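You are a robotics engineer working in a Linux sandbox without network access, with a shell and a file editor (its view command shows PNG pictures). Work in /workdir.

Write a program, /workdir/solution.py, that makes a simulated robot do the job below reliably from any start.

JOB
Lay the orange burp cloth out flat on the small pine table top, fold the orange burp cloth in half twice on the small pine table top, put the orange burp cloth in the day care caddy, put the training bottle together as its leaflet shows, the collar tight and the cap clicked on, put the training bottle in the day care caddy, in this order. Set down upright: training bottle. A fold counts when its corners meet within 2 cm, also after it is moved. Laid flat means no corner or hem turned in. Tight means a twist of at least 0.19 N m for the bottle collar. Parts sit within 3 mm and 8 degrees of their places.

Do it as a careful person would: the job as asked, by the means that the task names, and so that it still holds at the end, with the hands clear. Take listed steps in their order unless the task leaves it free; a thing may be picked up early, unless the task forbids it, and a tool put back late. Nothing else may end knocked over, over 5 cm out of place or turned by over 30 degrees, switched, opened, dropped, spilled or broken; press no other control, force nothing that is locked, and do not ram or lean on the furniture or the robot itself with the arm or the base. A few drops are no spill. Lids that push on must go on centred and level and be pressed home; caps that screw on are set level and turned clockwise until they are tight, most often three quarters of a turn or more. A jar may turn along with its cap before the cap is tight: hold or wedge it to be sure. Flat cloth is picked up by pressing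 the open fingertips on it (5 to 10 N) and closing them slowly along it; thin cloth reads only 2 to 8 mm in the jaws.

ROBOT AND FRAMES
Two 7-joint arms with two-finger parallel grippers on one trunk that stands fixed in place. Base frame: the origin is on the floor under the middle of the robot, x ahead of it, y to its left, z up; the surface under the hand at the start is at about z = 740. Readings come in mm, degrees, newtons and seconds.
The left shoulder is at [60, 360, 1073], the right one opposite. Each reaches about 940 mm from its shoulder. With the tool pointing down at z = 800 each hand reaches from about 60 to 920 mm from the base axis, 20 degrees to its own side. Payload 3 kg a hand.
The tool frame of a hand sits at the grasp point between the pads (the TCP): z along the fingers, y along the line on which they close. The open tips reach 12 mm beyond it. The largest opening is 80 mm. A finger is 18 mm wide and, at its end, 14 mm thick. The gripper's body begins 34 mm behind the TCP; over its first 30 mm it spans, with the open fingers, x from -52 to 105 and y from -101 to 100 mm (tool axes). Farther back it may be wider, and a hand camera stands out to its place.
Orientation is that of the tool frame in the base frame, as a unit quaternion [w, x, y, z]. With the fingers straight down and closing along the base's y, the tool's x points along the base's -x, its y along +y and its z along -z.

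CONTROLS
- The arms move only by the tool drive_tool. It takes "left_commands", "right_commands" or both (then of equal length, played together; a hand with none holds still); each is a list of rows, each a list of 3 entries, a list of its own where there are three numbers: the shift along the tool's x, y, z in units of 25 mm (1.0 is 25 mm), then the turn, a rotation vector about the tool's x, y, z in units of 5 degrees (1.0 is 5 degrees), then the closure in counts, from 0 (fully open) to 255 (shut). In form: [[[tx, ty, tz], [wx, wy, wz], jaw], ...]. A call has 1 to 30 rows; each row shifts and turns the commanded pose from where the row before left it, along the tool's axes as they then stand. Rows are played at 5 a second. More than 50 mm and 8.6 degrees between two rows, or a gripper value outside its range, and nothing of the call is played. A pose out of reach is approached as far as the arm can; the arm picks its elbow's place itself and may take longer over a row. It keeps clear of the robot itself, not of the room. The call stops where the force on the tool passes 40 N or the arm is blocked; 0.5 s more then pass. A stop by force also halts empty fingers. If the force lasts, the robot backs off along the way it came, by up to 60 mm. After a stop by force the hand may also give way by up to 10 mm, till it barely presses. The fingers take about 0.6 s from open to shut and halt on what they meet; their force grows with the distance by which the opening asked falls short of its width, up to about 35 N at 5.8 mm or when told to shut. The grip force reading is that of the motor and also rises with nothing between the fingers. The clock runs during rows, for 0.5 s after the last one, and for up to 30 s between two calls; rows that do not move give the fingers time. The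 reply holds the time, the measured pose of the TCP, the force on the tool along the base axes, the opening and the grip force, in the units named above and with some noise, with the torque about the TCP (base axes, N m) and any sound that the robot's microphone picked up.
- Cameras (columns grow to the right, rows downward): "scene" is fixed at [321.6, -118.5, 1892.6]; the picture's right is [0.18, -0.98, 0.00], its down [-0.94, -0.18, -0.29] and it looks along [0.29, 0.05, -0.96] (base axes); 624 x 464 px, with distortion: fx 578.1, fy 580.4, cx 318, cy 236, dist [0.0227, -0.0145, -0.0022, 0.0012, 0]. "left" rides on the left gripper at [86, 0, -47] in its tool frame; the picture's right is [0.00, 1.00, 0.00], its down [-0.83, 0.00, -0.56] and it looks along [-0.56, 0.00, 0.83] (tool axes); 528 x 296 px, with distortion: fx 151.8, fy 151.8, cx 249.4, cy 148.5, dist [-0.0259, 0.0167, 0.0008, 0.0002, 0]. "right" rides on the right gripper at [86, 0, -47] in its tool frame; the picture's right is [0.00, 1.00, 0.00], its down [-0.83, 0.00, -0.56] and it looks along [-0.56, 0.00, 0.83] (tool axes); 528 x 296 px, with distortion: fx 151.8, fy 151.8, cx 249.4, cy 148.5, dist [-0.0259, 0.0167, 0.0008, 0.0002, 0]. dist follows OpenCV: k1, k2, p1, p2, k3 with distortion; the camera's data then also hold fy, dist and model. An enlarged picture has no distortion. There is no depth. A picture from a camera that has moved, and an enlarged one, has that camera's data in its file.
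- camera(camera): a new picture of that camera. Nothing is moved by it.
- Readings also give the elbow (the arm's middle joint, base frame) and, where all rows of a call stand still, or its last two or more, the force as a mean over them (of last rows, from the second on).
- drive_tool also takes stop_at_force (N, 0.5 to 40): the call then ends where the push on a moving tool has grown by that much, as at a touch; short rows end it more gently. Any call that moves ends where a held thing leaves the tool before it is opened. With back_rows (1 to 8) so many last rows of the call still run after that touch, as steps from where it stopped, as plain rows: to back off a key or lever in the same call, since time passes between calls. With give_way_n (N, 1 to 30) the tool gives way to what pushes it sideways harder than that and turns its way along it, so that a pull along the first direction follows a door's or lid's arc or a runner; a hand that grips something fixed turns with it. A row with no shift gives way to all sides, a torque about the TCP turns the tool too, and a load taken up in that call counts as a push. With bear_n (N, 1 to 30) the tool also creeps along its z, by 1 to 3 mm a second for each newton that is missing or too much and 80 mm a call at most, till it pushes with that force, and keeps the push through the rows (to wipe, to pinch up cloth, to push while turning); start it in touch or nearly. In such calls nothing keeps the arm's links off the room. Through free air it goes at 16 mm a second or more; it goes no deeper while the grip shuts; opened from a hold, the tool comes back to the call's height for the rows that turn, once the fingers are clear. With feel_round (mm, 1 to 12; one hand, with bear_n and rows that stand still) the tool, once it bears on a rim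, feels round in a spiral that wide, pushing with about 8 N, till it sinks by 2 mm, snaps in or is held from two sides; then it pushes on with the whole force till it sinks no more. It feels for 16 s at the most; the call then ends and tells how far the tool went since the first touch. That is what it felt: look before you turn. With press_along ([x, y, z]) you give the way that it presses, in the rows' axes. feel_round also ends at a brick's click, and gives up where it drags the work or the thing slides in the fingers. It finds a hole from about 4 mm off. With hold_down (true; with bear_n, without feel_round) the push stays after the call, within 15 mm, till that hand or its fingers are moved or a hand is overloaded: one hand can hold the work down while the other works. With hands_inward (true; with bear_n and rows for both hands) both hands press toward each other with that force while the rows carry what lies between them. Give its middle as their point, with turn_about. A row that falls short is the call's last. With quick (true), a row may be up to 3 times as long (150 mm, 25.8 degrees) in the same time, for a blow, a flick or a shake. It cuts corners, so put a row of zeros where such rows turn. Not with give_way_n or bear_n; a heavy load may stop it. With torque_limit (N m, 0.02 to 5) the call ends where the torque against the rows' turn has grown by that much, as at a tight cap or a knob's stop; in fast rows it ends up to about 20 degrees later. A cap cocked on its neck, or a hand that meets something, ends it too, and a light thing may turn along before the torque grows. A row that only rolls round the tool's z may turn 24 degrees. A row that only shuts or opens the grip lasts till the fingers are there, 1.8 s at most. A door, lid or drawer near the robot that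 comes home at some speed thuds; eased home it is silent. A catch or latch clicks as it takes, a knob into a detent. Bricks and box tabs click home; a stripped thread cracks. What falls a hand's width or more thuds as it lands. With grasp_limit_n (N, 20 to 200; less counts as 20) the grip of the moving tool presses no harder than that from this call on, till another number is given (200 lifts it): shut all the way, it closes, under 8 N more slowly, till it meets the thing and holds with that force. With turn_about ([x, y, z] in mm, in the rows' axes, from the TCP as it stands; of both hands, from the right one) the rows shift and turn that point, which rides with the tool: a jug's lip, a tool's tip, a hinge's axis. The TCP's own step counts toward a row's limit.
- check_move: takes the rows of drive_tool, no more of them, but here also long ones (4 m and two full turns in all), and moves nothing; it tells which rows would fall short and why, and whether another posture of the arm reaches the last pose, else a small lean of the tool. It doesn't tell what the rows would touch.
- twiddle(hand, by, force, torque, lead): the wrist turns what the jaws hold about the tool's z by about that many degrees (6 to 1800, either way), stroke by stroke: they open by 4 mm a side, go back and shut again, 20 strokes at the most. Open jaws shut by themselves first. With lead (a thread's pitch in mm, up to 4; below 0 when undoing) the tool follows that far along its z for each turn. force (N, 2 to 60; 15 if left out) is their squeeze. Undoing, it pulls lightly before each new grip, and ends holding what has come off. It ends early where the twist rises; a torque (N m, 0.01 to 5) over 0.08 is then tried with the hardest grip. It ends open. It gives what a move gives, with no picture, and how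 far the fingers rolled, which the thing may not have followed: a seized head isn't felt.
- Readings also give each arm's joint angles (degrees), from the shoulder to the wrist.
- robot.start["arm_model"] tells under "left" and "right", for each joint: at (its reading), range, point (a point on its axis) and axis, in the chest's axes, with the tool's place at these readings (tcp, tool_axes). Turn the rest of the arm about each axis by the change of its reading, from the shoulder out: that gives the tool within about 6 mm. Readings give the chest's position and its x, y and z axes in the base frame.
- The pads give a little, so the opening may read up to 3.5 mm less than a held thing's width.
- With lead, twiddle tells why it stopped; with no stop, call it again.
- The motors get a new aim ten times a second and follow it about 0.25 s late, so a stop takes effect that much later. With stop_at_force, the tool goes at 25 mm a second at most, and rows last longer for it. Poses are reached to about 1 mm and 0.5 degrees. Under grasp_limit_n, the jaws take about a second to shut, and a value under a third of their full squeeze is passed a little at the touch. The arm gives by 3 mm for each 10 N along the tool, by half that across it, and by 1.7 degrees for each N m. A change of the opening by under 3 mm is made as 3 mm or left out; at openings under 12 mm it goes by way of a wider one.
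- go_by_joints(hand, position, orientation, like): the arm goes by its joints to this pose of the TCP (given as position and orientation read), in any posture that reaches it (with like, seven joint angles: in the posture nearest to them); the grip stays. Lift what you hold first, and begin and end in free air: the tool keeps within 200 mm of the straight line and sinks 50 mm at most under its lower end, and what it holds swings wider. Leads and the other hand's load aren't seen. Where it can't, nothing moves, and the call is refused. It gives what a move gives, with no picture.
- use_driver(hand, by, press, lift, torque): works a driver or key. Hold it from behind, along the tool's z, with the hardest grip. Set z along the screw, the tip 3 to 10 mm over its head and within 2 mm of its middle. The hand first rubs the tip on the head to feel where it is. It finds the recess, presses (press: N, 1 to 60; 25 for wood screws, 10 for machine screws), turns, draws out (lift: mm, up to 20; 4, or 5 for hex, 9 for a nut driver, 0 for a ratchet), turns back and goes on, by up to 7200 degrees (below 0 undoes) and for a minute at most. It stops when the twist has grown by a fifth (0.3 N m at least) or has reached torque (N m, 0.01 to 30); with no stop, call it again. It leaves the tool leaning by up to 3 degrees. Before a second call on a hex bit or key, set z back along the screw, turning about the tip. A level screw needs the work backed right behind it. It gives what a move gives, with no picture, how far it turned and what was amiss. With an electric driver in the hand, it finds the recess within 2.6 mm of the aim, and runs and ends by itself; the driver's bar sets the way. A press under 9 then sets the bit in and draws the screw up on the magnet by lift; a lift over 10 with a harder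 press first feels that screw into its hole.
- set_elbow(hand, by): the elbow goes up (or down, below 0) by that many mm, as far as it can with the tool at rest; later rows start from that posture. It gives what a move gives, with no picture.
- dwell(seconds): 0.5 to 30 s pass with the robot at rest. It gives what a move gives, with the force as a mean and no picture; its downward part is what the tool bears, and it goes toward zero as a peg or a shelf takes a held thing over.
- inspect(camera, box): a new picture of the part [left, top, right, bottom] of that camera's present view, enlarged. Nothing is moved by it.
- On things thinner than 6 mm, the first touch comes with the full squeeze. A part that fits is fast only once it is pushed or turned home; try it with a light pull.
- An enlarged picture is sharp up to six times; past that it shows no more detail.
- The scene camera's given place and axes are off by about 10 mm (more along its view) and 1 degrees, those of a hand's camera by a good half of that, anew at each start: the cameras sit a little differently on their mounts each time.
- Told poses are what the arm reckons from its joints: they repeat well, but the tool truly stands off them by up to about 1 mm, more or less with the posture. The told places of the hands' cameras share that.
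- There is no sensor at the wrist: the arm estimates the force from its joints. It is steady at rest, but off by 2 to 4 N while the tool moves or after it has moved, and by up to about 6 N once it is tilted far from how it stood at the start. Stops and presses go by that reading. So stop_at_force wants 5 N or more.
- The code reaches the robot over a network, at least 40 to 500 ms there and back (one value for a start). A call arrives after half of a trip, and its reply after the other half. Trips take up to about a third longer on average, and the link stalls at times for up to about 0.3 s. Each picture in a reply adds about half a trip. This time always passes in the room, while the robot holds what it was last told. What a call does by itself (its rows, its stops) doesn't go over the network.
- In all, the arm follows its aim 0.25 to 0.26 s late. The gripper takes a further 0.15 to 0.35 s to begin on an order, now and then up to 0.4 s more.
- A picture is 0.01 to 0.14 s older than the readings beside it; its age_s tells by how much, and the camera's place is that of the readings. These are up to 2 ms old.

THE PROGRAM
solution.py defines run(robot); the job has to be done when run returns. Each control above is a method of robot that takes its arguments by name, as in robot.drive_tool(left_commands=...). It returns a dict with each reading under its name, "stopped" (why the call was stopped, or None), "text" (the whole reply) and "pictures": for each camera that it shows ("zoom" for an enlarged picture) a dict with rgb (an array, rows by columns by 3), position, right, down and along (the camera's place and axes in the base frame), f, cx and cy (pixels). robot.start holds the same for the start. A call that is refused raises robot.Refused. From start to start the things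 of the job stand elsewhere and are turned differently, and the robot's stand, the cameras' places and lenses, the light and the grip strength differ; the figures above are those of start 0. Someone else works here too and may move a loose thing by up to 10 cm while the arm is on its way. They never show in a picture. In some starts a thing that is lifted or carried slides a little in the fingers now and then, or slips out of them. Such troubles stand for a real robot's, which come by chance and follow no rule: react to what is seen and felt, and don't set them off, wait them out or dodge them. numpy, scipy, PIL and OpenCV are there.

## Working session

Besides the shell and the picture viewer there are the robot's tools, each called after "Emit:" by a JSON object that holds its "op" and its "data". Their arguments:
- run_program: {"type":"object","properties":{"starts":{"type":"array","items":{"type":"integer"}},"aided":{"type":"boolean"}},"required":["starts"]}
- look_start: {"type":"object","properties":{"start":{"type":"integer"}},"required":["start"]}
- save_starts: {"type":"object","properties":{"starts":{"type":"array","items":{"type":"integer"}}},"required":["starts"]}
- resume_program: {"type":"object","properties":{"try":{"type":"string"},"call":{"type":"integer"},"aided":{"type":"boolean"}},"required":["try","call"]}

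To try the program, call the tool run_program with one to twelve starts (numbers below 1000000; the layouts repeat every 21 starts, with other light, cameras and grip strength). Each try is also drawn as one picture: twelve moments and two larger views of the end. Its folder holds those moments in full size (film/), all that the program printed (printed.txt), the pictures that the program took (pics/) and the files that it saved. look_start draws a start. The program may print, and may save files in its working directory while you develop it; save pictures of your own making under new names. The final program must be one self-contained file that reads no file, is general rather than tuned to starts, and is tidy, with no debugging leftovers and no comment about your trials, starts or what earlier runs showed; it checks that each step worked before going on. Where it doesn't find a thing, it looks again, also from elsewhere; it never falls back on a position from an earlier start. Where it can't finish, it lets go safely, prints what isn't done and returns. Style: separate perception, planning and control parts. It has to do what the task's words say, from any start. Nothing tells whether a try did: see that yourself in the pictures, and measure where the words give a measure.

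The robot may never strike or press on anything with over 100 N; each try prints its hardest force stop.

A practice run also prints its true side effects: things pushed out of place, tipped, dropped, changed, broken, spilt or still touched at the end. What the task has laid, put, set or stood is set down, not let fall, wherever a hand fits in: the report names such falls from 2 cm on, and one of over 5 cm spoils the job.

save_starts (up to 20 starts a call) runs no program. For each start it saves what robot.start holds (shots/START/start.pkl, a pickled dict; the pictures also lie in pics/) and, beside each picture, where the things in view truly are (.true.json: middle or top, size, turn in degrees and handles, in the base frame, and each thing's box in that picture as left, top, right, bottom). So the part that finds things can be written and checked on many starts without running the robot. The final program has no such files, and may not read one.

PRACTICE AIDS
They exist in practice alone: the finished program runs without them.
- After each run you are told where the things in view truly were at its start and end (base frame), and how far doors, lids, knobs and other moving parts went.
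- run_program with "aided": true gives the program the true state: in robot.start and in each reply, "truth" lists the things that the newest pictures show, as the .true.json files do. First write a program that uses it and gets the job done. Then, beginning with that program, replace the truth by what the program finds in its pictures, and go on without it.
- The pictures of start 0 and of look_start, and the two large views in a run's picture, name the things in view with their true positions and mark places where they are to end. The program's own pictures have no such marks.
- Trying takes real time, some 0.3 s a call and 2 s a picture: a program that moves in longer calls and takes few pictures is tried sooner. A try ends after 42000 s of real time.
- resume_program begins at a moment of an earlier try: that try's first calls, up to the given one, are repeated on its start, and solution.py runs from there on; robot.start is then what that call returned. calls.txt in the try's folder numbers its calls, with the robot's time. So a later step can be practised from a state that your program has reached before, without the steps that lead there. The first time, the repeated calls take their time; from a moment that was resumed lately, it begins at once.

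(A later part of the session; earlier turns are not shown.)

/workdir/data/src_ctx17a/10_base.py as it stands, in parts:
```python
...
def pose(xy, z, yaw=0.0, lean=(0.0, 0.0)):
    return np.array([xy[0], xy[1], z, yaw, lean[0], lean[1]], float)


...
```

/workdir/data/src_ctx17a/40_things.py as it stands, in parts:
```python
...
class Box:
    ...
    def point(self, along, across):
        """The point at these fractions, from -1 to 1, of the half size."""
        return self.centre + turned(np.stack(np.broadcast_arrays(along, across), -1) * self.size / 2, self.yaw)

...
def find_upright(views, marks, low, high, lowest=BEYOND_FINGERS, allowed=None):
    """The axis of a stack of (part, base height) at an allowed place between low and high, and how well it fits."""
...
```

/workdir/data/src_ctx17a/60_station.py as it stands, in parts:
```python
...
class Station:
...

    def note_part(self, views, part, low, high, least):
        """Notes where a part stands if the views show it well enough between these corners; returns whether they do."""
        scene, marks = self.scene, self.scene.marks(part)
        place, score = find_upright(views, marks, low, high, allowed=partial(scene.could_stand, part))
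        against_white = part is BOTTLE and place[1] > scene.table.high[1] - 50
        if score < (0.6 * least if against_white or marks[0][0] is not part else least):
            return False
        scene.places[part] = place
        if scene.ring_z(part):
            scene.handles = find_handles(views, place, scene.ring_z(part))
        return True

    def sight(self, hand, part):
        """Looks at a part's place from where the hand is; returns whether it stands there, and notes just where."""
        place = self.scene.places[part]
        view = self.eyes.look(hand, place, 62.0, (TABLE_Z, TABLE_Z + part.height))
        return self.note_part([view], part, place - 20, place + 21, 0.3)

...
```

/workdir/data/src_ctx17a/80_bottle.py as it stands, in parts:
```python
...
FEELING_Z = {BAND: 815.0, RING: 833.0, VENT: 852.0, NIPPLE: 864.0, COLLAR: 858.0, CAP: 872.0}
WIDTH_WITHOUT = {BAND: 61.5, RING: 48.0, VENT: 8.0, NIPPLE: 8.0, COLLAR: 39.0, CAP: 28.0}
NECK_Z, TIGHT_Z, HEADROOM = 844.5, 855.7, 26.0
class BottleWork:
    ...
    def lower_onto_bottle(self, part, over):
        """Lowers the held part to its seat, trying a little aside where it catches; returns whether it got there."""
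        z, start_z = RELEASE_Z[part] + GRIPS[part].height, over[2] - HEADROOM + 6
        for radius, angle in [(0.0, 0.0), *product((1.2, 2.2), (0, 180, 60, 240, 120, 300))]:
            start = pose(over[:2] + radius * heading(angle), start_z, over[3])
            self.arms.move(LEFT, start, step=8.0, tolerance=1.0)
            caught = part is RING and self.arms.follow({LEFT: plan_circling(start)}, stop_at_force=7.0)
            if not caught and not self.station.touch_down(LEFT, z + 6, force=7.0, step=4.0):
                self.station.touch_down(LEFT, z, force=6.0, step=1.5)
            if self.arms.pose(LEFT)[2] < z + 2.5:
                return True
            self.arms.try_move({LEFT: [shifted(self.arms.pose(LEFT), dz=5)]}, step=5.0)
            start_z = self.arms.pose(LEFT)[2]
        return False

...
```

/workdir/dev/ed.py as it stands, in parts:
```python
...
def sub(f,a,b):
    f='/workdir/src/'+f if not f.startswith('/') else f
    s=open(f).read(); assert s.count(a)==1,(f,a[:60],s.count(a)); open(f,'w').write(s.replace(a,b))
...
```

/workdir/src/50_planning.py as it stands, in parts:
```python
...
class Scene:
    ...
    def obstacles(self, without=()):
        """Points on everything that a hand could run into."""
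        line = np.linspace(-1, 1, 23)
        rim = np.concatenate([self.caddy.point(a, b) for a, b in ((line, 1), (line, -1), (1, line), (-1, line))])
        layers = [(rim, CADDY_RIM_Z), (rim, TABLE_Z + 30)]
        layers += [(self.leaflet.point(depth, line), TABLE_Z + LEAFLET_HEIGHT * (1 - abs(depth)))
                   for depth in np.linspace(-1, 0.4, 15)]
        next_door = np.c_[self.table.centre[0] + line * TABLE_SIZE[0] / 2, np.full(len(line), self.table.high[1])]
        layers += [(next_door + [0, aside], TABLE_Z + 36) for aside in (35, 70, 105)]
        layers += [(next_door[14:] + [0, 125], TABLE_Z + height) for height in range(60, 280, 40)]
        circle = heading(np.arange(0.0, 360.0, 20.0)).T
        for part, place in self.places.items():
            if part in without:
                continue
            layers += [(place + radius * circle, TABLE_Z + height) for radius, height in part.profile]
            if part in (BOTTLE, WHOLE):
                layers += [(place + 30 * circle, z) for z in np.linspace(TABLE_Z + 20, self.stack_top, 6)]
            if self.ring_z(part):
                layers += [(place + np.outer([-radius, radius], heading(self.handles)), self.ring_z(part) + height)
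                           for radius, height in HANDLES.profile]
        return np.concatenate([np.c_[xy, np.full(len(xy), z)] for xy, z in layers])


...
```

```bash
cd /workdir; cat src/40_things.py
```

```text
# ======================================================================================
# Perception: the things of the job
# ======================================================================================

TABLE_SIZE = np.array([720.0, 935.0])
CADDY_SIZE, CADDY_RIM_Z, CADDY_FLOOR_Z, CADDY_WALL = np.array([340.0, 210.0]), 800.0, 744.0, 4.0
LEAFLET_SIZE, LEAFLET_HEIGHT = np.array([192.0, 420.0]), 265.0
CLOTH_SIZE = np.array([272.0, 372.0])
CADDY, PAPER = Colour(120, 22, 0.33, 0.8), Colour(112, 35, 0.18, 0.65)


@dataclass(frozen=True)
class Part:
    """A round part of the bottle. profile lists (radius, height) pairs; span is its farthest reach from its axis."""
    name: str
    colour: Colour
    profile: tuple
    span: float
    height: float


BOTTLE = Part("bottle", Colour(115, 30, 0.13, 0.42), ((32, 0), (32, 4), (28.8, 76), (20.7, 98)), 32, 98)
BELLY = Part("bottle between band and ring", BOTTLE.colour, ((31, 24), (28.8, 76)), 31, 76)
BAND = Part("name band", Colour(3, 25, 0.35), ((32.7, 0), (32.7, 18)), 33, 18)
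RING = Part("handle ring", Colour(-141, 30, 0.25), ((30, 0), (30, 5)), 58, 34)
HANDLES = Part("handles", RING.colour, ((42, 6), (55, 16), (58, 34)), 58, 34)
VENT = Part("air vent", Colour(130, 20, 0.6), ((16.5, 0), (20.5, 10), (20.5, 12), (11.5, 22)), 21, 22)
NIPPLE = Part("nipple", Colour(-70, 18, 0.19),
              ((20.5, 0), (20.5, 2.5), (16.5, 2.6), (15, 11), (11, 18), (5.4, 23), (5.7, 34)), 21, 37)
COLLAR = Part("collar", Colour(75, 20, 0.55), ((26.2, 0), (26.2, 18), (22.4, 24)), 27, 24)
CAP = Part("cap", Colour(66, 25, 0.22, 0.82), ((25.5, 0), (25.5, 12), (17, 43)), 27, 43)
PARTS = (BOTTLE, BAND, RING, VENT, NIPPLE, COLLAR, CAP)
SEAT_Z = {BAND: 744.0, RING: 818.0, VENT: 828.0, NIPPLE: 840.0, COLLAR: 825.5, CAP: 844.0}
WHOLE = Part("training bottle", BOTTLE.colour, ((32, 0), (33, 22), (30, 83), (26, 116), (17, 147)), 58, 147)


@dataclass
class Box:
    """A level rectangle."""
    centre: np.ndarray
    size: np.ndarray
    yaw: float = 0.0

    def point(self, along, across):
        """The point at these fractions, from -1 to 1, of the half size."""
        return self.centre + turned(np.stack(np.broadcast_arrays(along, across), -1) * self.size / 2, self.yaw)

    def distance(self, xy):
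        """How far points lie outside the rectangle; below 0 inside it."""
        beyond = np.abs(turned(np.asarray(xy) - self.centre, -self.yaw)) - self.size / 2
        return np.linalg.norm(np.maximum(beyond, 0), axis=-1) + np.minimum(beyond.max(-1), 0)

    @property
    def corners(self):
        return self.point(np.array([-1, 1, 1, -1]), np.array([-1, -1, 1, 1]))

    @property
    def low(self):
        return self.corners.min(0)

    @property
    def high(self):
        return self.corners.max(0)


def mean_of_seen(values, least, axis=-1):
    """The mean of the values that are not NaN; NaN where those are fewer than least."""
    seen = np.isfinite(values).sum(axis)
    return np.where(seen >= least, np.nansum(values, axis) / np.maximum(seen, 1), np.nan)


def top_view(views, images, grid, z=TABLE_Z):
    """The mean of the views' images over a grid; NaN where no view reaches."""
    return mean_of_seen(np.array([view.sample(image, grid.xy, z) for view, image in zip(views, images)]), 1, axis=0)


def blurred(view, image, xy, z, millimetres):
    sigma = millimetres * view.focal[0] / np.linalg.norm(view.centre - [*xy, z])
    return cv2.GaussianBlur(image.astype(np.float32), (0, 0), max(sigma, 0.3))


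def edge_contrast(view, image, points, normals, z, margin, lowest=BEYOND_FINGERS):
    """The mean drop of image across an outline of points (..., n, 2) with outward normals."""
    contrast = (view.sample(image, points - margin * normals, z, lowest)
                - view.sample(image, points + margin * normals, z, lowest))
    return mean_of_seen(contrast, 0.6 * points.shape[-2])


def find_step(profile, positions):
    """Where a profile rises most steeply, and by how much."""
    rise = np.nan_to_num(np.convolve(profile, [1, 1, 1, 0, -1, -1, -1], "same") / 3)
    rise[:3] = rise[-3:] = 0
    peak = rise.argmax()
    weights = np.maximum(rise - 0.5 * rise[peak], 0) * (np.abs(np.arange(len(rise)) - peak) < 4)
    return np.sum(weights * positions) / max(weights.sum(), 1e-9), rise[peak]


def find_table(views):
    """The pine top, from its front edge and its left edge."""
    grid = Grid((120, -520), (1000, 620), 2.0)
    wood = top_view(views, [view.wooden for view in views], grid)
    middle = np.abs(grid.xy[0, :, 1]) < 280
    front, front_step = find_step(mean_of_seen(wood[:, middle], 40), grid.xy[:, 0, 0])
    near = (grid.xy[:, 0, 0] > front + 10) & (grid.xy[:, 0, 0] < front + 380)
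    left, left_step = find_step(-mean_of_seen(wood[near][:, grid.xy[0, :, 1] > 150], 40, axis=0),
                                grid.xy[0, grid.xy[0, :, 1] > 150, 1])
    if min(front_step, left_step) < 0.3:
        return None
    return Box(np.array([front, left]) + TABLE_SIZE * [0.5, -0.5], TABLE_SIZE)


def find_front_edge(view, table, y):
    """The x of the table's front edge, from a close view of its bare stretches near y."""
    grid = Grid((table.low[0] - 20, y - 140), (table.low[0] + 20, y + 140), 0.8)
    covered = np.nan_to_num(view.sample(view.cloth, grid.xy)).max(0) > 0.5
    wood = view.sample(view.wooden, grid.xy)[:, ~ndimage.binary_dilation(covered, iterations=12)]
    edge, step = find_step(mean_of_seen(wood, 20), grid.xy[:, 0, 0])
    return edge if step > 0.3 else table.low[0]


def fit_box(views, images, start, outline, z, reach, swing):
    """Shifts and turns the rectangle start till the images drop along outline: (fractions, outward normals)."""
    box, (fractions, normals) = start, outline
    for pitch, turn in ((8.0, 3.0), (2.0, 1.0), (0.7, 0.3)):
        grid, margin = Grid.around(box.centre, reach, pitch), max(pitch, 2.0)
        smooth = [blurred(view, image, box.centre, z, 0.6 * margin) for view, image in zip(views, images)]
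        fits = []
        for yaw in box.yaw + np.arange(-swing, swing + turn / 2, turn):
            points = grid.xy[..., None, :] + turned(fractions * box.size / 2, yaw)
            scores = [edge_contrast(view, image, points, turned(normals, yaw), z, margin)
                      for view, image in zip(views, smooth)]
            fits.append((*grid.best(mean_of_seen(np.array(scores), (len(views) + 1) // 2, axis=0)), yaw))
        centre, score, yaw = max(fits, key=lambda fit: np.nan_to_num(fit[1]))
        box, reach, swing = Box(centre, box.size, yaw), 1.5 * pitch, turn
    return box if score > 0.2 else None


def sides(*spans):
    """The outline for fit_box from (outward normal, from, to) for each side that is to be used."""
    points = [np.array(normal) + np.outer(np.linspace(a, b, int(12 * (b - a)) + 2), np.abs(normal[::-1]))
              for normal, a, b in spans]
    return np.concatenate(points), np.concatenate([np.tile(s[0], (len(p), 1)) for s, p in zip(spans, points)])


def find_caddy(views, table):
    images = [view.likeness(CADDY) for view in views]
    grid = Grid(table.low, table.high, 5.0)
    filled = ndimage.uniform_filter(np.nan_to_num(top_view(views, images, grid, CADDY_RIM_Z)), CADDY_SIZE // 5,
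                                    mode="constant")
    start = Box(grid.best(np.where(grid.xy[..., 1] < table.centre[1] - 100, filled, 0))[0], CADDY_SIZE)
    outline = sides(((0, 1), -0.8, 0.8), ((0, -1), -0.8, 0.8), ((1, 0), -0.7, 0.7), ((-1, 0), -0.7, 0.7))
    return fit_box(views, images, start, outline, CADDY_RIM_Z, 56.0, 24.0)


def find_leaflet(views, table):
    """The footprint of the standing leaflet, from its lower front edge."""
    start = Box(table.centre + [200.0, 0.0], LEAFLET_SIZE)
    outline = sides(((-1, 0), -0.98, 0.98), ((0, 1), -0.95, -0.8), ((0, -1), -0.95, -0.8))
    return fit_box(views, [view.likeness(PAPER) for view in views], start, outline, TABLE_Z, 160.0, 21.0)


def outline_match(view, image, part, places, base_z, margin, lowest=BEYOND_FINGERS):
    """How well image draws the outline of a part that stands at base_z, for each of its places (..., 2)."""
    radii, heights = np.array(part.profile, float).T
    drop = view.centre[2] - base_z
    gains = drop / np.maximum(drop - heights, 1.0)
    normals = heading(np.arange(0.0, 360.0, 15.0)).T
    offsets = places - view.centre[:2]
    outermost = (gains * ((offsets @ normals.T)[..., None] + radii)).argmax(-1)
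    rim = view.centre[:2] + gains[outermost, None] * (offsets[..., None, :] + radii[outermost, None] * normals)
    return edge_contrast(view, image, rim, normals, base_z, margin, lowest)


def find_upright(views, marks, low, high, lowest=BEYOND_FINGERS, allowed=None):
    """The axis of a stack of (part, base height) at an allowed place between low and high, and how well it fits."""
    layers = [(view, view.likeness(part.colour), part, z) for view in views for part, z in marks]
    grid = Grid(low, high, 4.0)
    for margin in (4.0, 1.5):
        middle = grid.xy.mean((0, 1))
        scores = [outline_match(view, blurred(view, image, middle, z, 0.6 * margin), part, grid.xy, z, margin, lowest)
                  for view, image, part, z in layers]
        scores = mean_of_seen(np.array(scores), (len(layers) + 1) // 2, axis=0)
        place, score = grid.best(np.where(allowed(grid.xy), scores, np.nan) if allowed else scores)
        grid = Grid.around(place, 5.0, 0.25)
    return place, np.nan_to_num(score)


def find_handles(views, place, base_z=TABLE_Z):
    """The direction of the ring's handles, as a bearing."""
    angles, scores = np.arange(0.0, 180.0, 2.0), []
    for view in views:
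        image = blurred(view, view.likeness(RING.colour), place, base_z, 1.5)
        scores += [view.sample(image, place + radius * heading(angles).T, base_z + height)
                   for radius, height in ((36, 4), (-36, 4), (42, 6), (-42, 6))]
    return angles[np.nan_to_num(scores).sum(0).argmax()]


@dataclass
class Lie:
    """How a part rests: the middle of its foot, and the tilt of its axis from upright toward a bearing."""
    foot: np.ndarray
    tilt: float
    toward: float

    @classmethod
    def resting(cls, part, middle, tilt, toward, base_z=TABLE_Z):
        lie = cls(np.zeros(3), tilt, toward)
        lie.foot = np.array([*(middle - lie.on_axis(part.height / 2)[:2]), base_z - lie.circles(part)[..., 2].min()])
        return lie

    @cached_property
    def turn(self):
        return leaning(self.tilt * heading(self.toward))

    def on_axis(self, height):
        return self.foot + height * self.turn[:, 2]

    def circles(self, part, seat=0.0):
        """Points around each circle of the profile of a part that sits that far up the axis, (circles, points, 3)."""
        around = heading(np.arange(0.0, 360.0, 15.0)).T @ self.turn[:, :2].T
        return np.array([self.on_axis(seat + height) + radius * around for radius, height in part.profile])


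def find_patch(views, colour, grid, preference):
    """The place on a grid that best has a colour, and how strongly it has it."""
    seen = top_view(views, [view.likeness(colour) for view in views], grid, TABLE_Z + 25)
    return grid.best(ndimage.gaussian_filter(np.nan_to_num(seen) * preference, 12 / grid.pitch))


def silhouette(view, circles, grid, z):
    """What a round body hides from the camera of a grid at height z."""
    rays = circles - view.centre
    hidden = view.centre[:2] + rays[..., :2] * (z - view.centre[2]) / rays[..., 2:]
    pixels = np.round(16 * (hidden - grid.low) / grid.pitch).astype(np.int32)[..., ::-1]
    mask = np.zeros(grid.xy.shape[:2], np.float32)
    for pair in zip(pixels, pixels[1:]):
        cv2.fillConvexPoly(mask, cv2.convexHull(np.concatenate(pair)), 1.0, shift=4)
    return mask


def find_lie(views, part, marks, near, allowed):
    """How a part rests near a place, by the silhouettes of its marks (part, base height), and how well that fits."""
    z, pitch, slack = TABLE_Z + 25, (part.height + 30) / 60, 24
    tries = [(tilt, toward, TABLE_Z) for tilt in range(15, 180, 15) for toward in range(0, 360, 15)]
    tries += [(tilt, 0, TABLE_Z + raised) for tilt in (0, 180) for raised in (0, 18)]
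    for _ in range(3):
        grid, wider = (Grid.around(near, cells * pitch, pitch) for cells in (60, 60 + slack))
        layers = [(view, mark, seat - TABLE_Z,
                   np.nan_to_num(view.sample(view.likeness(mark.colour), wider.xy, z) * allowed(wider.xy) - 0.5))
                  for view in views for mark, seat in marks]
        fits = []
        for tilt, toward, base_z in tries:
            lie = Lie.resting(part, near, tilt, toward, base_z)
            masks = [silhouette(view, lie.circles(mark, seat), grid, z) for view, mark, seat, _ in layers]
            scores = sum(cv2.matchTemplate(layer[3], mask, cv2.TM_CCORR) for layer, mask in zip(layers, masks))
            place, score = Grid.around(near, slack * pitch, pitch).best(scores)
            fits.append((score, 2 * score / np.sum(masks), place, (tilt, toward, base_z)))
        fits.sort(key=lambda fit: -fit[0])
        _, match, near, best = fits[0]
        tilt, toward, base_z = best
        tries = [fit[3] for fit in fits[:30]] + [(tilt + a, toward + b, base_z + c) for a, b, c in product(
            (-5, 0, 5), (-5, 0, 5), (0, 6)) if 0 <= tilt + a <= 180]
    return Lie.resting(part, near, *best), match


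@dataclass
class Cloth:
    """The cloth as seen from above. Its corners run near right, far right, far left, near left."""
    outline: np.ndarray
    area: float
    box: Box
    corners: np.ndarray


def cloth_on_grid(view, grid, places, z=TABLE_Z + 3):
    """How well each point of a grid looks like the cloth, leaving out the places where parts stand."""
    likeness = view.sample(view.cloth, grid.xy, z)
    for part, place in places.items():
        likeness[np.linalg.norm(grid.xy - place, axis=2) < part.profile[0][0] + 8] *= 0
    return likeness


def find_cloth(view, centre, half, places, z=TABLE_Z + 3):
    """The cloth, if all of it is in view within half of centre."""
    grid = Grid.around(centre, half, 1.0)
    likeness = cloth_on_grid(view, grid, places, z)
    mask = cv2.morphologyEx((np.nan_to_num(likeness) > 0.5).astype(np.uint8), cv2.MORPH_OPEN, np.ones((3, 3)))
    mask = cv2.morphologyEx(mask, cv2.MORPH_CLOSE, cv2.getStructuringElement(cv2.MORPH_ELLIPSE, (13, 13)))
    contours = cv2.findContours(mask, cv2.RETR_EXTERNAL, cv2.CHAIN_APPROX_NONE)[0]
    contour = max(contours, key=cv2.contourArea, default=None)
    if contour is None or cv2.contourArea(contour) < 0.1 * CLOTH_SIZE.prod():
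        return None
    unseen = ndimage.binary_dilation(np.isnan(likeness), iterations=3, border_value=1)
    if unseen[contour[:, 0, 1], contour[:, 0, 0]].any():
        return None
    outline = grid.locate(contour)
    middle, size, angle = cv2.minAreaRect(outline.astype(np.float32))
    yaw = wrap(angle, period=90.0)
    box = Box(np.array(middle), np.array(size if abs(wrap(angle - yaw, period=180.0)) < 45 else size[::-1]), yaw)
    return Cloth(outline, cv2.contourArea(contour), box, find_corners(outline))


def find_corners(outline):
    """The ends of the longest diagonal and the points farthest from it on either side."""
    hull = cv2.convexHull(outline.astype(np.float32))[:, 0].astype(float)
    lengths = np.linalg.norm(hull[:, None] - hull, axis=2)
    first, second = hull[list(np.unravel_index(lengths.argmax(), lengths.shape))]
    aside = (hull - first) @ turned(second - first, 90.0)
    corners = np.array([first, hull[aside.argmin()], second, hull[aside.argmax()]])
    offsets = corners - corners.mean(0)
    return np.roll(corners, -np.argmin([abs(wrap(bearing(o) + 135.0)) for o in offsets]), axis=0)


def lane(start, direction, steps, width):
    """Points in lines side by side that run from start in a direction, (lines, steps, 2)."""
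    return start + turned(np.stack(np.meshgrid(steps, np.arange(-width / 2, width / 2, 0.5)), -1), direction)


def find_hem(view, start, direction, width):
    """How far the cloth reaches from start in a direction, as a mean over a lane of that width."""
    steps = np.arange(0.0, 150.0, 0.5)
    seen = np.nan_to_num(view.sample(view.cloth, lane(start, direction, steps, width), TABLE_Z + 2, WHOLE_PICTURE))
    strips = np.array([strip.mean(0) for strip in np.array_split(seen, 5)])
    return steps[np.cumsum(strips - 0.5, axis=1).argmax(1)].mean()


def find_halves(view, pinch, direction):
    """How far the cloth reaches back and ahead from a pinching hand's pose, in a lane that the caddy does not hide."""
    steps = np.arange(70.0, 150.0)
    for inset in (14, 22, 30, 38):
        lanes = np.array([lane(pinch[:2] + inset * heading(pinch[3]), direction + turn, steps, 16.0)
                          for turn in (180.0, 0.0)])
        if np.nan_to_num(view.sample(view.likeness(CADDY), lanes, TABLE_Z + 2, WHOLE_PICTURE)).mean() < 0.03:
            break
    seen = view.sample(view.redness.clip(-0.03, 0.17), lanes, TABLE_Z + 2, WHOLE_PICTURE)
    return [find_step(-profile, steps)[0] for profile in mean_of_seen(seen, 8, axis=1)]


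def cloth_has_moved(view, cloth, centre, places):
    """Whether the cloth's outline near centre differs from what it was."""
    grid = Grid.around(centre, 90.0, 3.0)
    seen = cloth_on_grid(view, grid, places)
    known = np.zeros(seen.shape, np.uint8)
    cv2.fillPoly(known, [np.round((cloth.outline - grid.low) / grid.pitch).astype(np.int32)[:, ::-1]], 1)
    missing = ndimage.binary_erosion(known, iterations=3, border_value=1) & (seen < 0.2)
    extra = ~ndimage.binary_dilation(known, iterations=8) & (seen > 0.8)
    return ndimage.binary_opening(missing | extra, iterations=1).sum() * grid.pitch ** 2 > 500
```

```bash
cd /workdir/dev; cat > /tmp/e.py <<'E'
from ed import *
sub('60_station','def note_part(self, views, part, low, high, least):','def note_part(self, views, part, low, high, least, lowest=BEYOND_FINGERS):')
sub('60_station','find_upright(views, marks, low, high, allowed=partial(scene.could_stand, part))','find_upright(views, marks, low, high, lowest, partial(scene.could_stand, part))')
sub('60_station','return self.note_part([view], part, place - 20, place + 21, 0.3)','return self.note_part([view], part, place - 20, place + 21, 0.3, WHOLE_PICTURE)')
sub('80_bottle','WIDTH_WITHOUT = {','SEAT_SLACK = {BAND: 2.5, RING: 2.5, VENT: 2.5, NIPPLE: 5.0, COLLAR: 8.0, CAP: 8.0}\nWIDTH_WITHOUT = {')
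sub('80_bottle','if self.arms.pose(LEFT)[2] < z + 2.5:','if self.arms.pose(LEFT)[2] < z + SEAT_SLACK[part]:')
E
cat ed.py; PYTHONPATH=. python /tmp/e.py; cd ..; awk 'length>120' src/*.py; cat src/70_cloth.py; cat dev/q.py; tail -5 dev/results.txt
```

```text
import re
def sub(f,a,b):
    f='/workdir/src/'+f if not f.startswith('/') else f
    s=open(f).read(); assert s.count(a)==1,(f,a[:60],s.count(a)); open(f,'w').write(s.replace(a,b))
def fn(f,name,new):
    """replace a whole def (method or function) by new text"""
    f='/workdir/src/'+f; L=open(f).read().split('\n')
    idx=[i for i,l in enumerate(L) if re.match(r'\s*def %s\('%name,l)]; assert len(idx)==1,(f,name,idx)
    i=idx[0]; ind=len(L[i])-len(L[i].lstrip()); j=i+1
    while j<len(L) and (not L[j].strip() or len(L[j])-len(L[j].lstrip())>ind): j+=1
    while not L[j-1].strip(): j-=1
    if not new.strip():
        while j<len(L)-1 and not L[j].strip(): j+=1
        L[i:j]=[]
    else: L[i:j]=new.strip('\n').split('\n')
    open(f,'w').write('\n'.join(L))


# ======================================================================================
# The job: the cloth
# ======================================================================================

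STRIP_SIZE = CLOTH_SIZE * [0.5, 1.0]
FOLDED_SIZE = CLOTH_SIZE / 2
STRIP_OVERHANG, STACK_OVERHANG = 18.5, 21.0
SCOOP_ROLLS = (25.0, 22.0, 19.0, 16.0)


class ClothWork:
    """Spreads the cloth, folds it twice and lays it into the caddy."""

    def __init__(self, station):
        self.station, self.arms, self.eyes, self.scene = station, station.arms, station.eyes, station.scene
        self.cloth = self.doubted = None

    # ---------------------------------------------------------------- looking at it and sliding it

    def look(self, expected=None, yaw=0.0, distance=340.0):
        """Measures the cloth from above: close up where it is expected, else from high over the table."""
        table, places = self.scene.table, self.scene.places
        self.station.rest(LEFT)
        if expected is not None:
            half = (expected.high - expected.low) / 2 + 45
            view = self.station.look_down(RIGHT, expected.centre, distance, yaw, 22.0, expected.centre, half)
            self.cloth = find_cloth(view, expected.centre, half, places)
            if self.cloth is not None:
                return self.cloth
        x, y = max(self.scene.front + 230, 500.0), table.centre[1]
        for lookout in ((x, y), (x - 100, y), (x + 80, y), (x, y - 150), (x, y + 150)):
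            view = self.station.look_down(RIGHT, lookout, 440.0, 0.0, 20.0)
            rough = find_cloth(view, table.centre, TABLE_SIZE / 2 + [80, 0], places)
            if rough is not None:
                centre, half = rough.box.centre, (rough.box.high - rough.box.low) / 2 + 25
                self.cloth = find_cloth(self.eyes.look(RIGHT, centre, half), centre, half, places) or rough
                return self.cloth
        raise Trouble("the cloth was not found")

    def press(self, starts, opening):
        """Sets the fingertips on the cloth, unless a last look shows that it has moved; returns whether it did."""
        for hand in (RIGHT, LEFT):
            if hand in starts:
                self.station.travel(hand, at_height(starts[hand], HOVER_Z), opening)
            else:
                self.station.rest(hand)
        confirmed = self.doubted and np.abs(self.doubted.corners - self.cloth.corners).max() < 6
        if not confirmed and any(cloth_has_moved(self.eyes.look(hand), self.cloth, start[:2], self.scene.places)
                                 for hand, start in starts.items()):
            self.doubted = self.cloth
            return False
        self.arms.move_together({hand: shifted(start, dz=36) for hand, start in starts.items()}, step=25.0)
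        self.arms.try_move({hand: [shifted(start, dz=12)] for hand, start in starts.items()}, step=8.0)
        for hand in starts:
            self.station.touch_down(hand, ON_CLOTH_Z - 15)
        return True

    def slide(self, ways, opening, step):
        """Presses on the cloth at each way's first pose and slides it through the others; returns whether it did."""
        if not self.press({hand: way[0] for hand, way in ways.items()}, opening):
            return False
        self.arms.hold(ways, 2, bear_n=5)
        for leg in list(zip(*ways.values()))[1:]:
            goals = {hand: [at_height(p, self.arms.pose(hand)[2])] for hand, p in zip(ways, leg)}
            self.arms.try_move(goals, step=step, turn=4.0, bear_n=5)
        self.station.lift(ways, HOVER_Z - ON_CLOTH_Z)
        return True

    # ---------------------------------------------------------------- spreading it

    def lies_flat(self, least_area):
        corners = self.cloth.corners
        sides = np.linalg.norm(np.roll(corners, -1, axis=0) - corners, axis=1)
        diagonals = np.linalg.norm(corners[:2] - corners[2:], axis=1)
        return (self.cloth.area > least_area * CLOTH_SIZE.prod() and np.abs(sides - np.tile(CLOTH_SIZE, 2)).max() < 8
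                and diagonals.min() > np.linalg.norm(CLOTH_SIZE) - 8)

    def lay_flat(self):
        """Pulls opposite corners apart, one diagonal at a time, till the cloth lies flat where it is to be folded."""
        flat = plan_flat_cloth(self.scene)
        self.look()
        for pulls in range(9):
            misses = np.linalg.norm(self.cloth.corners - flat.corners, axis=1)
            in_place = misses.max() < 25 and self.cloth.box.low[1] > flat.low[1] - 9
            if in_place and self.lies_flat(0.968 if pulls < 3 else 0.95):
                return
            self.slide(plan_spreading(self.scene, self.cloth, flat), 0.0, 6.0)
            self.look(flat, distance=380.0)
        raise Trouble("the cloth did not come to lie flat")

    # ---------------------------------------------------------------- folding it

    def pinch(self, hands, opening):
        """Closes the fingertips along the cloth that they press on; returns whether all hands hold some of it."""
        self.arms.hold(hands, 3, bear_n=11, grasp_limit_n=200)
        for _ in range(4):
            widths = [*np.arange(opening - 8, 1, -8.0), 0.0, 0.0, 0.0, 0.0]
            self.arms.drive({hand: [((0, 0, 0), (0, 0, 0), width) for width in widths] for hand in hands}, bear_n=11)
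            opening = max(self.arms.opening(hand) for hand in hands)
            if opening < 4:
                break
        return all(0.6 < self.arms.opening(hand) < 9 for hand in hands)

    def pinched_evenly(self, hand, slack):
        """Whether the two halves reach equally far from the pinch, with no pleat in either."""
        near, far = find_halves(self.eyes.look(hand), self.arms.pose(hand), self.cloth.box.yaw)
        return near + far > 229 - slack and abs(far - near - 2 * PINCH_BIAS) < 8 + slack

    def fold_once(self):
        """Lifts the cloth by its middle line and lays the two hanging halves down on each other."""
        for slack in (0.0, 0.0, 1.5, 3.0, 4.5, 6.0):
            ways = plan_first_fold(self.scene, self.cloth)
            if self.press({hand: way[0] for hand, way in ways.items()}, 48.0):
                if self.pinch(ways, 48.0) and all(self.pinched_evenly(hand, slack) for hand in ways):
                    break
                self.arms.set_opening(ways, 64.0, rows=3, bear_n=5)
                self.station.lift(ways, HOVER_Z - ON_CLOTH_Z)
            self.lay_flat()
        else:
            raise Trouble("the cloth could not be pinched up evenly")
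        self.arms.try_move({hand: [shifted(way[0], dz=10)] for hand, way in ways.items()}, step=5.0)
        for leg in range(1, len(ways[RIGHT]) - 1):
            self.arms.try_move({hand: [way[leg]] for hand, way in ways.items()}, step=14.0)
        self.arms.set_opening(ways, 14.0)
        self.arms.try_move({hand: way[-1:] for hand, way in ways.items()}, step=6.0)
        self.station.lift(ways, 130.0)
        self.check_fold(self.look(Box(self.cloth.box.centre + [10, 0], STRIP_SIZE)), STRIP_SIZE)

    @staticmethod
    def check_fold(cloth, size):
        misfit = np.abs(np.sort(cloth.box.size) - size)
        if (misfit > np.maximum(0.085 * size, 20)).any() or cloth.area < 0.85 * size.prod():
            raise Trouble("the corners of the fold do not meet")

    def turn_to_edge(self, turn, wanted):
        """Turns the cloth by about that angle so that it lies lengthways, its hems as far as wanted over the edge."""
        half, caddy_side = self.cloth.box.size.max() / 2, self.scene.caddy.high[1]
        y = plan_edge_place(self.scene)
        pivot = np.array([self.scene.front + max(half, 150.0), max(y, caddy_side + half + 30)])
        for slack in np.arange(2.0, 6.1, 0.5):
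            box = self.cloth.box
            turn = wrap(-box.yaw - (0.0 if box.size[0] > box.size[1] else 90.0), turn, 180.0)
            twist = turn + np.clip(0.7 * turn, -4, 4)
            goal = np.array([self.scene.front - wanted + box.size.max() / 2, y])
            if abs(turn) >= 20:
                way, step = [(pivot, 0.1 * twist), (pivot, twist), (goal, twist)], 8.0
            else:
                overhang = self.measure_overhang()
                if max(abs(turn), abs(overhang - wanted)) < slack and abs(box.centre[1] - y) < 20:
                    return overhang
                goal[0] = box.centre[0] + overhang - wanted
                way, step = [(goal, twist if abs(turn) > 2 else 0.0)], 3.0
            if self.slide({RIGHT: [pose(xy, ON_CLOTH_Z, yaw) for xy, yaw in [(box.centre, 0.0), *way]]}, 78.0, step):
                turn = 0.0
            self.look(Box(goal, np.sort(box.size)[::-1]), 90.0, 280.0)
        raise Trouble("the cloth could not be brought to the table's edge")

    def measure_overhang(self):
        """How far the hems stand out over the front edge, seen from straight above it."""
        edge = np.array([self.scene.front, self.cloth.box.centre[1]])
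        lookout = (max(edge[0], 270.0), edge[1])
        view = self.station.look_down(RIGHT, lookout, 230.0, 90.0, 22.0, edge, np.array([60, 135]))
        self.scene.table.centre[0] += find_front_edge(view, self.scene.table, edge[1]) - self.scene.front
        return find_hem(view, np.array([self.scene.front + 60, edge[1]]), 180.0, 100.0) - 60

    def scoop(self, x, y):
        """Grips the hems over the edge at x from below and above; returns the tips' place and the roll, or None."""
        for roll in SCOOP_ROLLS:
            tips = plan_scoop(x, y, roll)
            way = [scooping(tip, roll, FULL_OPENING) for tip in tips]
            self.station.travel(RIGHT, way[0], FULL_OPENING)
            if self.arms.can_follow(RIGHT, [shifted(p, dx=-4) for p in way]):
                break
        else:
            raise Trouble("the table's front edge is out of reach")
        self.arms.move(RIGHT, way[1], step=20.0)
        if self.arms.try_move({RIGHT: way[2:]}, step=7.0, stop_at_force=12.0) is None:
            widths = list(np.linspace(FULL_OPENING, 0, 9)[1:])
            self.arms.follow({RIGHT: [scooping(tips[-1], roll, w) for w in [FULL_OPENING] * 2 + widths]},
                             widths + [0.0, 0.0], grasp_limit_n=200)
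            if 1.0 < self.arms.opening(RIGHT) < 9.0:
                return tips[-1], roll
            self.arms.set_opening([RIGHT], max(30.0, self.arms.opening(RIGHT)))
        here = self.arms.pose(RIGHT)
        self.arms.try_move({RIGHT: [shifted(here, dx=-6), shifted(here, dx=min(-6.0, way[0][0] - here[0]), dz=15),
                                    way[0]]}, step=10.0)
        return None

    def scoop_at_edge(self, turn, wanted, corner, aside):
        """Turns the hems to the edge and grips them that far left of a corner; returns tips, roll and overhang."""
        for margin in (0.0, 2.0, 3.0):
            overhang = self.turn_to_edge(turn, wanted)
            grip = self.scoop(self.scene.front - margin, self.cloth.corners[corner, 1] + aside)
            if grip is not None:
                return *grip, overhang
            turn = 0.0
            self.look(self.cloth.box, 90.0, 280.0)
        raise Trouble("the cloth's hems could not be gripped")

    def fold_again(self):
        """Takes one end of the strip and rolls it over onto the other end."""
        held, roll, overhang = self.scoop_at_edge(90.0, STRIP_OVERHANG, 0, 56.0)
        far_corner, drawn_along = self.cloth.corners[1], SCOOP_ROLLS[0] - roll
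        goal = np.array([far_corner[0] - drawn_along - overhang - 12, far_corner[1] + 50, TABLE_Z + 16])
        self.arms.try_move({RIGHT: plan_second_fold(held, goal)}, step=16.0, turn=7.0)
        self.arms.set_opening([RIGHT], 16.0, rows=2)
        self.arms.try_move({RIGHT: [scooping(goal + [26, 0, 0], 12.0, 16.0)]}, step=5.0)
        self.station.lift([RIGHT], 100.0)
        self.check_fold(self.look(Box(far_corner + [-93, 68], FOLDED_SIZE[::-1]), 90.0, 280.0), FOLDED_SIZE)

    def fold(self):
        self.fold_once()
        self.fold_again()

    # ---------------------------------------------------------------- packing it

    def pack(self):
        """Lifts the folded cloth by all its hems, so that they stay together, and lays it into the caddy."""
        self.station.locate_caddy()
        held, _, overhang = self.scoop_at_edge(180.0, STACK_OVERHANG, 3, -52.0)
        way = plan_laying_in(self.scene.caddy, FOLDED_SIZE[1] - overhang - 2)
        self.arms.try_move({RIGHT: plan_lifting(held)}, step=16.0)
        self.arms.straighten(RIGHT)
        self.arms.move(RIGHT, way[0], step=25.0)
        self.arms.straighten(RIGHT)
        self.arms.try_move({RIGHT: way[1:-2]}, step=12.0)
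        self.arms.follow({RIGHT: list(np.linspace(way[-3], way[-2], 4))}, [12.0, 20.0, 28.0, 36.0])
        self.arms.try_move({RIGHT: way[-1:]}, step=7.0)
        self.station.lift([RIGHT], 150.0)
        self.check_fold(self.station.look_into_caddy(), FOLDED_SIZE)
        self.scene.cloth_on_table = False
import sys,json
a=sys.argv[1:]; json.dump([dict(run=a[i],tag=a[i+1],do=a[i+2]) for i in range(0,len(a),3)],open('/workdir/dev/queue.json','w'))
167 1 [ 425.7 -382.3  774.1] 3.00 32.20 TRUE [[410,-330,773],[410,-332,774],[433,-337,794],[409,-347,792]] top 796 0.23 gaps [2, 26, 32]
167 2 [ 406.1 -383.1  766.9] 36.00 0.00 TRUE [[398,-324,745],[396,-328,745],[386,-337,751],[382,-339,745]] top 766 0.27 gaps [4, 7, 22]
167 3 [ 374.9 -382.1  769.8] 36.00 0.10 TRUE [[398,-324,745],[396,-328,745],[386,-337,746],[382,-338,745]] top 761 0.28 gaps [4, 4, 21]
167 (-1.60 -2.50 -1.60) (-0.70 13.20 0.20 167.60 12.60 -0.80 -102.90)
167 4 [ 375.4 -382.4  829.4] 36.00 0.10 TRUE [[398,-324,745],[396,-328,745],[386,-337,746],[382,-338,745]] top 761 0.27 gaps [4, 4, 21]Traceback (most recent call last):
  File "/tmp/e.py", line 2, in <module>
    sub('60_station','def note_part(self, views, part, low, high, least):','def note_part(self, views, part, low, high, least, lowest=BEYOND_FINGERS):')
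    ~~~^^^^^^^^^^^^^^^^^^^^^^^^^^^^^^^^^^^^^^^^^^^^^^^^^^^^^^^^^^^^^^^^^^^^^^^^^^^^^^^^^^^^^^^^^^^^^^^^^^^^^^^^^^^^^^^^^^^^^^^^^^^^^^^^^^^^^^^^^^^^^^^^^
  File "/workdir/dev/ed.py", line 4, in sub
    s=open(f).read(); assert s.count(a)==1,(f,a[:60],s.count(a)); open(f,'w').write(s.replace(a,b))
      ~~~~^^^
FileNotFoundError: [Errno 2] No such file or directory: '/workdir/src/60_station'
```

```bash
cd /workdir/dev; sed -i "s/'60_station'/'60_station.py'/; s/'80_bottle'/'80_bottle.py'/" /tmp/e.py; PYTHONPATH=. python /tmp/e.py; cd ..; awk 'length>120' src/*.py; cat dev/cl.py; dev/use.sh cl; python dev/q.py 168_start296 nipple "b=K.BottleWork(st); b.fit(K.COLLAR); b.fit(K.CAP); st.scene.places[K.WHOLE]=st.scene.places.pop(K.BOTTLE); b.pack(); st.rest('left','right'); print('OK')" 168_start304 collar "b=K.BottleWork(st); b.fit(K.CAP); st.scene.places[K.WHOLE]=st.scene.places.pop(K.BOTTLE); b.pack(); st.rest('left','right'); print('OK')"
```

```text
"""resume experiments on the cloth"""
from wrap import *
import wrap
from PIL import Image
def run(robot):
    q=pop(); st=resume(robot,q['run'],q['tag']); c=ClothWork(st); R=wrap.R; a=st.arms; P=[]
    def pic(cam='right',box=(130,110,400,296)):
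        P.append(Image.fromarray(R.inspect(camera=cam,box=list(box))['pictures']['zoom']['rgb'])); res(len(P),a.pose(RIGHT)[:3],a.opening(RIGHT),a.readings['right_grasp_force'],cloth_truth())
    def sc(hf=130):
        snap(None,hf); P.append(Image.fromarray(R.last['pictures']['zoom']['rgb']))
    try: exec(q['do'],dict(globals(),st=st,c=c,a=a,R=R,pic=pic,sc=sc,P=P))
    finally:
        if P:
            W=Image.new('RGB',(1800,340*((len(P)+2)//3)))
            for i,im in enumerate(P): im.thumbnail((600,338)); W.paste(im,(i%3*600,i//3*340))
            W.save('/workdir/view/%s.png'%q['run'][-3:])
```

Emit:
{"op": "resume_program", "data": {"try": "168_start296", "call": 414, "aided": true}}

```text
start 296: the program ran to its end; ended at 1006 s after 144 calls; force stops 0; side effects: none; picture: runs/169_start296/film.png
truly, at the start (base frame, mm): orange burp cloth middle [690.0, 0.0, 751.0], its own corners [[612.0, -114.0, 741.0], [857.0, -139.0, 746.0], [768.0, 117.0, 741.0], [522.0, 138.0, 742.0]], 60% lying open; small pine table top top [810.0, -33.0, 740.0], turned 90.0 degrees; day caddy top [670.0, -345.0, 744.0], turned -90.0 degrees; training bottle middle [731.0, 284.0, 789.0], turned -76.0 degrees; name band middle [779.0, 173.0, 749.0], turned -108.0 degrees; handle ring middle [498.0, 272.0, 757.0], turned -50.0 degrees; air vent middle [686.0, 386.0, 751.0], turned -135.0 degrees; bottle nipple middle [822.0, 291.0, 758.0], turned -51.0 degrees; bottle collar middle [635.0, 175.0, 752.0], turned 114.0 degrees; travel cap middle [545.0, 410.0, 761.0], turned -78.0 degrees; day care caddy middle [670.0, -345.0, 770.0], turned -90.0 degrees; lemon bar middle [600.0, 532.0, 754.0], turned -89.0 degrees
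truly, at the end (base frame, mm): orange burp cloth middle [680.0, -344.0, 746.0], its own corners [[585.0, -284.0, 746.0], [585.0, -285.0, 745.0], [592.0, -286.0, 748.0], [588.0, -281.0, 746.0]], 27% lying open; small pine table top top [810.0, -33.0, 740.0], turned 90.0 degrees; day caddy top [670.0, -345.0, 744.0], turned -90.0 degrees; training bottle middle [547.0, -347.0, 793.0], turned -167.0 degrees; name band middle [546.0, -347.0, 758.0], turned 50.0 degrees; handle ring middle [546.0, -347.0, 839.0], turned -177.0 degrees; air vent middle [547.0, -347.0, 843.0], turned 138.0 degrees; bottle nipple middle [547.0, -347.0, 863.0], turned -144.0 degrees; bottle collar middle [547.0, -347.0, 842.0], turned 122.0 degrees; travel cap middle [547.0, -347.0, 870.0], turned -126.0 degrees; day care caddy middle [670.0, -345.0, 770.0], turned -90.0 degrees; lemon bar middle [600.0, 532.0, 754.0], turned -89.0 degrees
OK
```

Emit:
{"op": "resume_program", "data": {"try": "168_start304", "call": 490, "aided": true}}

```text
start 304: the program crashed; ended at 872 s after 36 calls; force stops 0; side effects: none; picture: runs/170_start304/film.png
truly, at the start (base frame, mm): orange burp cloth middle [418.0, -59.0, 751.0], its own corners [[327.0, -161.0, 741.0], [565.0, -220.0, 746.0], [512.0, 46.0, 741.0], [271.0, 100.0, 742.0]], 60% lying open; small pine table top top [610.0, -83.0, 740.0], turned 90.0 degrees; day caddy top [470.0, -395.0, 744.0], turned -90.0 degrees; training bottle middle [430.0, 146.0, 789.0], turned 98.0 degrees; name band middle [563.0, 223.0, 749.0], turned 32.0 degrees; handle ring middle [331.0, 217.0, 757.0], turned 99.0 degrees; air vent middle [554.0, 313.0, 751.0], turned 22.0 degrees; bottle nipple middle [655.0, 73.0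, 758.0], turned 28.0 degrees; bottle collar middle [428.0, 264.0, 752.0], turned -31.0 degrees; travel cap middle [800.0, 190.0, 761.0], turned 80.0 degrees; day care caddy middle [470.0, -395.0, 770.0], turned -90.0 degrees; bottle leaflet middle [827.0, -102.0, 873.0], turned -87.0 degrees
truly, at the end (base frame, mm): orange burp cloth middle [474.0, -397.0, 747.0], its own corners [[387.0, -332.0, 745.0], [386.0, -333.0, 745.0], [383.0, -336.0, 747.0], [381.0, -332.0, 746.0]], 27% lying open; small pine table top top [610.0, -83.0, 740.0], turned 90.0 degrees; day caddy top [470.0, -395.0, 744.0], turned -90.0 degrees; training bottle middle [469.0, 1.0, 789.0], turned 47.0 degrees; name band middle [470.0, 1.0, 754.0], turned -1.0 degrees; handle ring middle [469.0, 1.0, 835.0], turned 56.0 degrees; air vent middle [469.0, 1.0, 839.0], turned -20.0 degrees; bottle nipple middle [469.0, 1.0, 859.0], turned -13.0 degrees; bottle collar middle [469.0, 1.0, 838.0], turned -100.0 degrees; travel cap middle [895.0, 159.0, 761.0], turned 81.0 degrees; bottle leaflet middle [827.0, -102.0, 873.0], turned -87.0 degrees; day care caddy middle [470.0, -395.0, 770.0], turned -90.0 degrees
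Traceback (most recent call last):
  File "/workdir/dev/cl.py", line 11, in run
    try: exec(q['do'],dict(globals(),st=st,c=c,a=a,R=R,pic=pic,sc=sc,P=P))
         ~~~~^^^^^^^^^^^^^^^^^^^^^^^^^^^^^^^^^^^^^^^^^^^^^^^^^^^^^^^^^^^^^
  File "<string>", line 1, in <module>
  File "/workdir/dev/wrap.py", line 24, in w
    try: r=fn(*a,**k)
           ~~^^^^^^^^
  File "core.py", line 2007, in fit
    if self.put_on_seat(part):
       ~~~~~~~~~~~~~~~~^^^^^^
  File "/workdir/dev/wrap.py", line 24, in w
    try: r=fn(*a,**k)
           ~~^^^^^^^^
  File "core.py", line 1974, in put_on_seat
    grasp = self.take(LEFT, part, [0])
  File "/workdir/dev/wrap.py", line 24, in w
    try: r=fn(*a,**k)
           ~~^^^^^^^^
  File "core.py", line 1736, in take
    grasp = self.hover_over(hand, part, pitches)
  File "/workdir/dev/wrap.py", line 24, in w
    try: r=fn(*a,**k)
           ~~^^^^^^^^
  File "core.py", line 1719, in hover_over
    self.shift(part, plan_bench if part is WHOLE else plan_parking)
    ~~~~~~~~~~^^^^^^^^^^^^^^^^^^^^^^^^^^^^^^^^^^^^^^^^^^^^^^^^^^^^^
  File "/workdir/dev/wrap.py", line 24, in w
    try: r=fn(*a,**k)
           ~~^^^^^^^^
  File "core.py", line 1856, in shift
    grasp = self.take(LEFT, part)
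  File "/workdir/dev/wrap.py", line 24, in w
    try: r=fn(*a,**k)
           ~~^^^^^^^^
  File "core.py", line 1736, in take
    grasp = self.hover_over(hand, part, pitches)
  File "/workdir/dev/wrap.py", line 24, in w
    try: r=fn(*a,**k)
           ~~^^^^^^^^
  File "core.py", line 1722, in hover_over
    self.make_room(part)
    ~~~~~~~~~~~~~~^^^^^^
  File "/workdir/dev/wrap.py", line 24, in w
    try: r=fn(*a,**k)
           ~~^^^^^^^^
  File "core.py", line 1828, in make_room
    raise Trouble(f"the {part.name} cannot be reached")
core.Trouble: the cap cannot be reached
```

```bash
cd /workdir/dev; grep -n "SEAT_SLACK\|WHOLE_PICTURE" ../src/60_station.py ../src/80_bottle.py | cut -c1-140; python t_plan.py > /tmp/before.txt 2>&1; cat > /tmp/e.py <<'E'
from ed import *
sub('50_planning.py','''                   for depth in np.linspace(-1, 0.4, 15)]
''','''                   for depth in np.linspace(-1, 0.4, 15)]
        layers += [(self.leaflet.point(depth * line[::2], 1), TABLE_Z + LEAFLET_HEIGHT * (1 - depth))
                   for depth in np.linspace(0.2, 1, 9)]
''')
E
PYTHONPATH=. python /tmp/e.py; python t_plan.py > /tmp/after.txt 2>&1; diff /tmp/before.txt /tmp/after.txt | cut -c1-220 | head -30; tail -3 /tmp/after.txt | cut -c1-220
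```

```text
../src/60_station.py:167:        return self.note_part([view], part, place - 20, place + 21, 0.3, WHOLE_PICTURE)
../src/80_bottle.py:9:SEAT_SLACK = {BAND: 2.5, RING: 2.5, VENT: 2.5, NIPPLE: 5.0, COLLAR: 8.0, CAP: 8.0}
../src/80_bottle.py:67:        seen, score = find_upright([view], [(part, here[2] - grip.height)], here[:2] - 24, here[:2] + 25, WHOLE_PICTU
../src/80_bottle.py:220:            if self.arms.pose(LEFT)[2] < z + SEAT_SLACK[part]:
11c11
< 10 [610 -83] bottle p0 r63/68 nipple p0 r26/35 first [(2, 171)] in 28,90,16/28,0,0 in 28,90,16/28,0,0/28,0,16/28,-90,0 lean0/16 bottle p0 r67/99 bench[455.   0.] ring p13 r25/44 cap p-20 r13/27 pack p7 99
---
> 10 [610 -83] bottle p0 r63/68 nipple p0 r26/35 first [(2, 171)] in 28,90,16/28,0,0 in 28,90,16/28,0,0/28,0,16/28,-90,0 lean0/16 bottle p0 r67/99 bench[455.   0.] ring p13 r25/44 !!! cap unreachable 0.0 at [800. 190.]
22c22
< bad 0
---
> bad 1
19 [710 -82] bottle p0 r63/65 ring p0 r54/48 band p0 r27/30 first [(2, 64)] in 28,90,16/28,-90,0 in 28,90,16/28,-90,0/28,90,16/28,-90,0 lean0/16 bottle p0 r65/99 bench[535.   0.] pack p0 99
20 [ 660 -132] bottle p0 r60/68 first [(2, 144)] in 28,90,16/28,-90,0 in 28,90,16/28,-90,0/28,45,16/28,-90,0 lean0/16 bottle p0 r67/93 bench[485.   0.] pack p0 99
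bad 1
```

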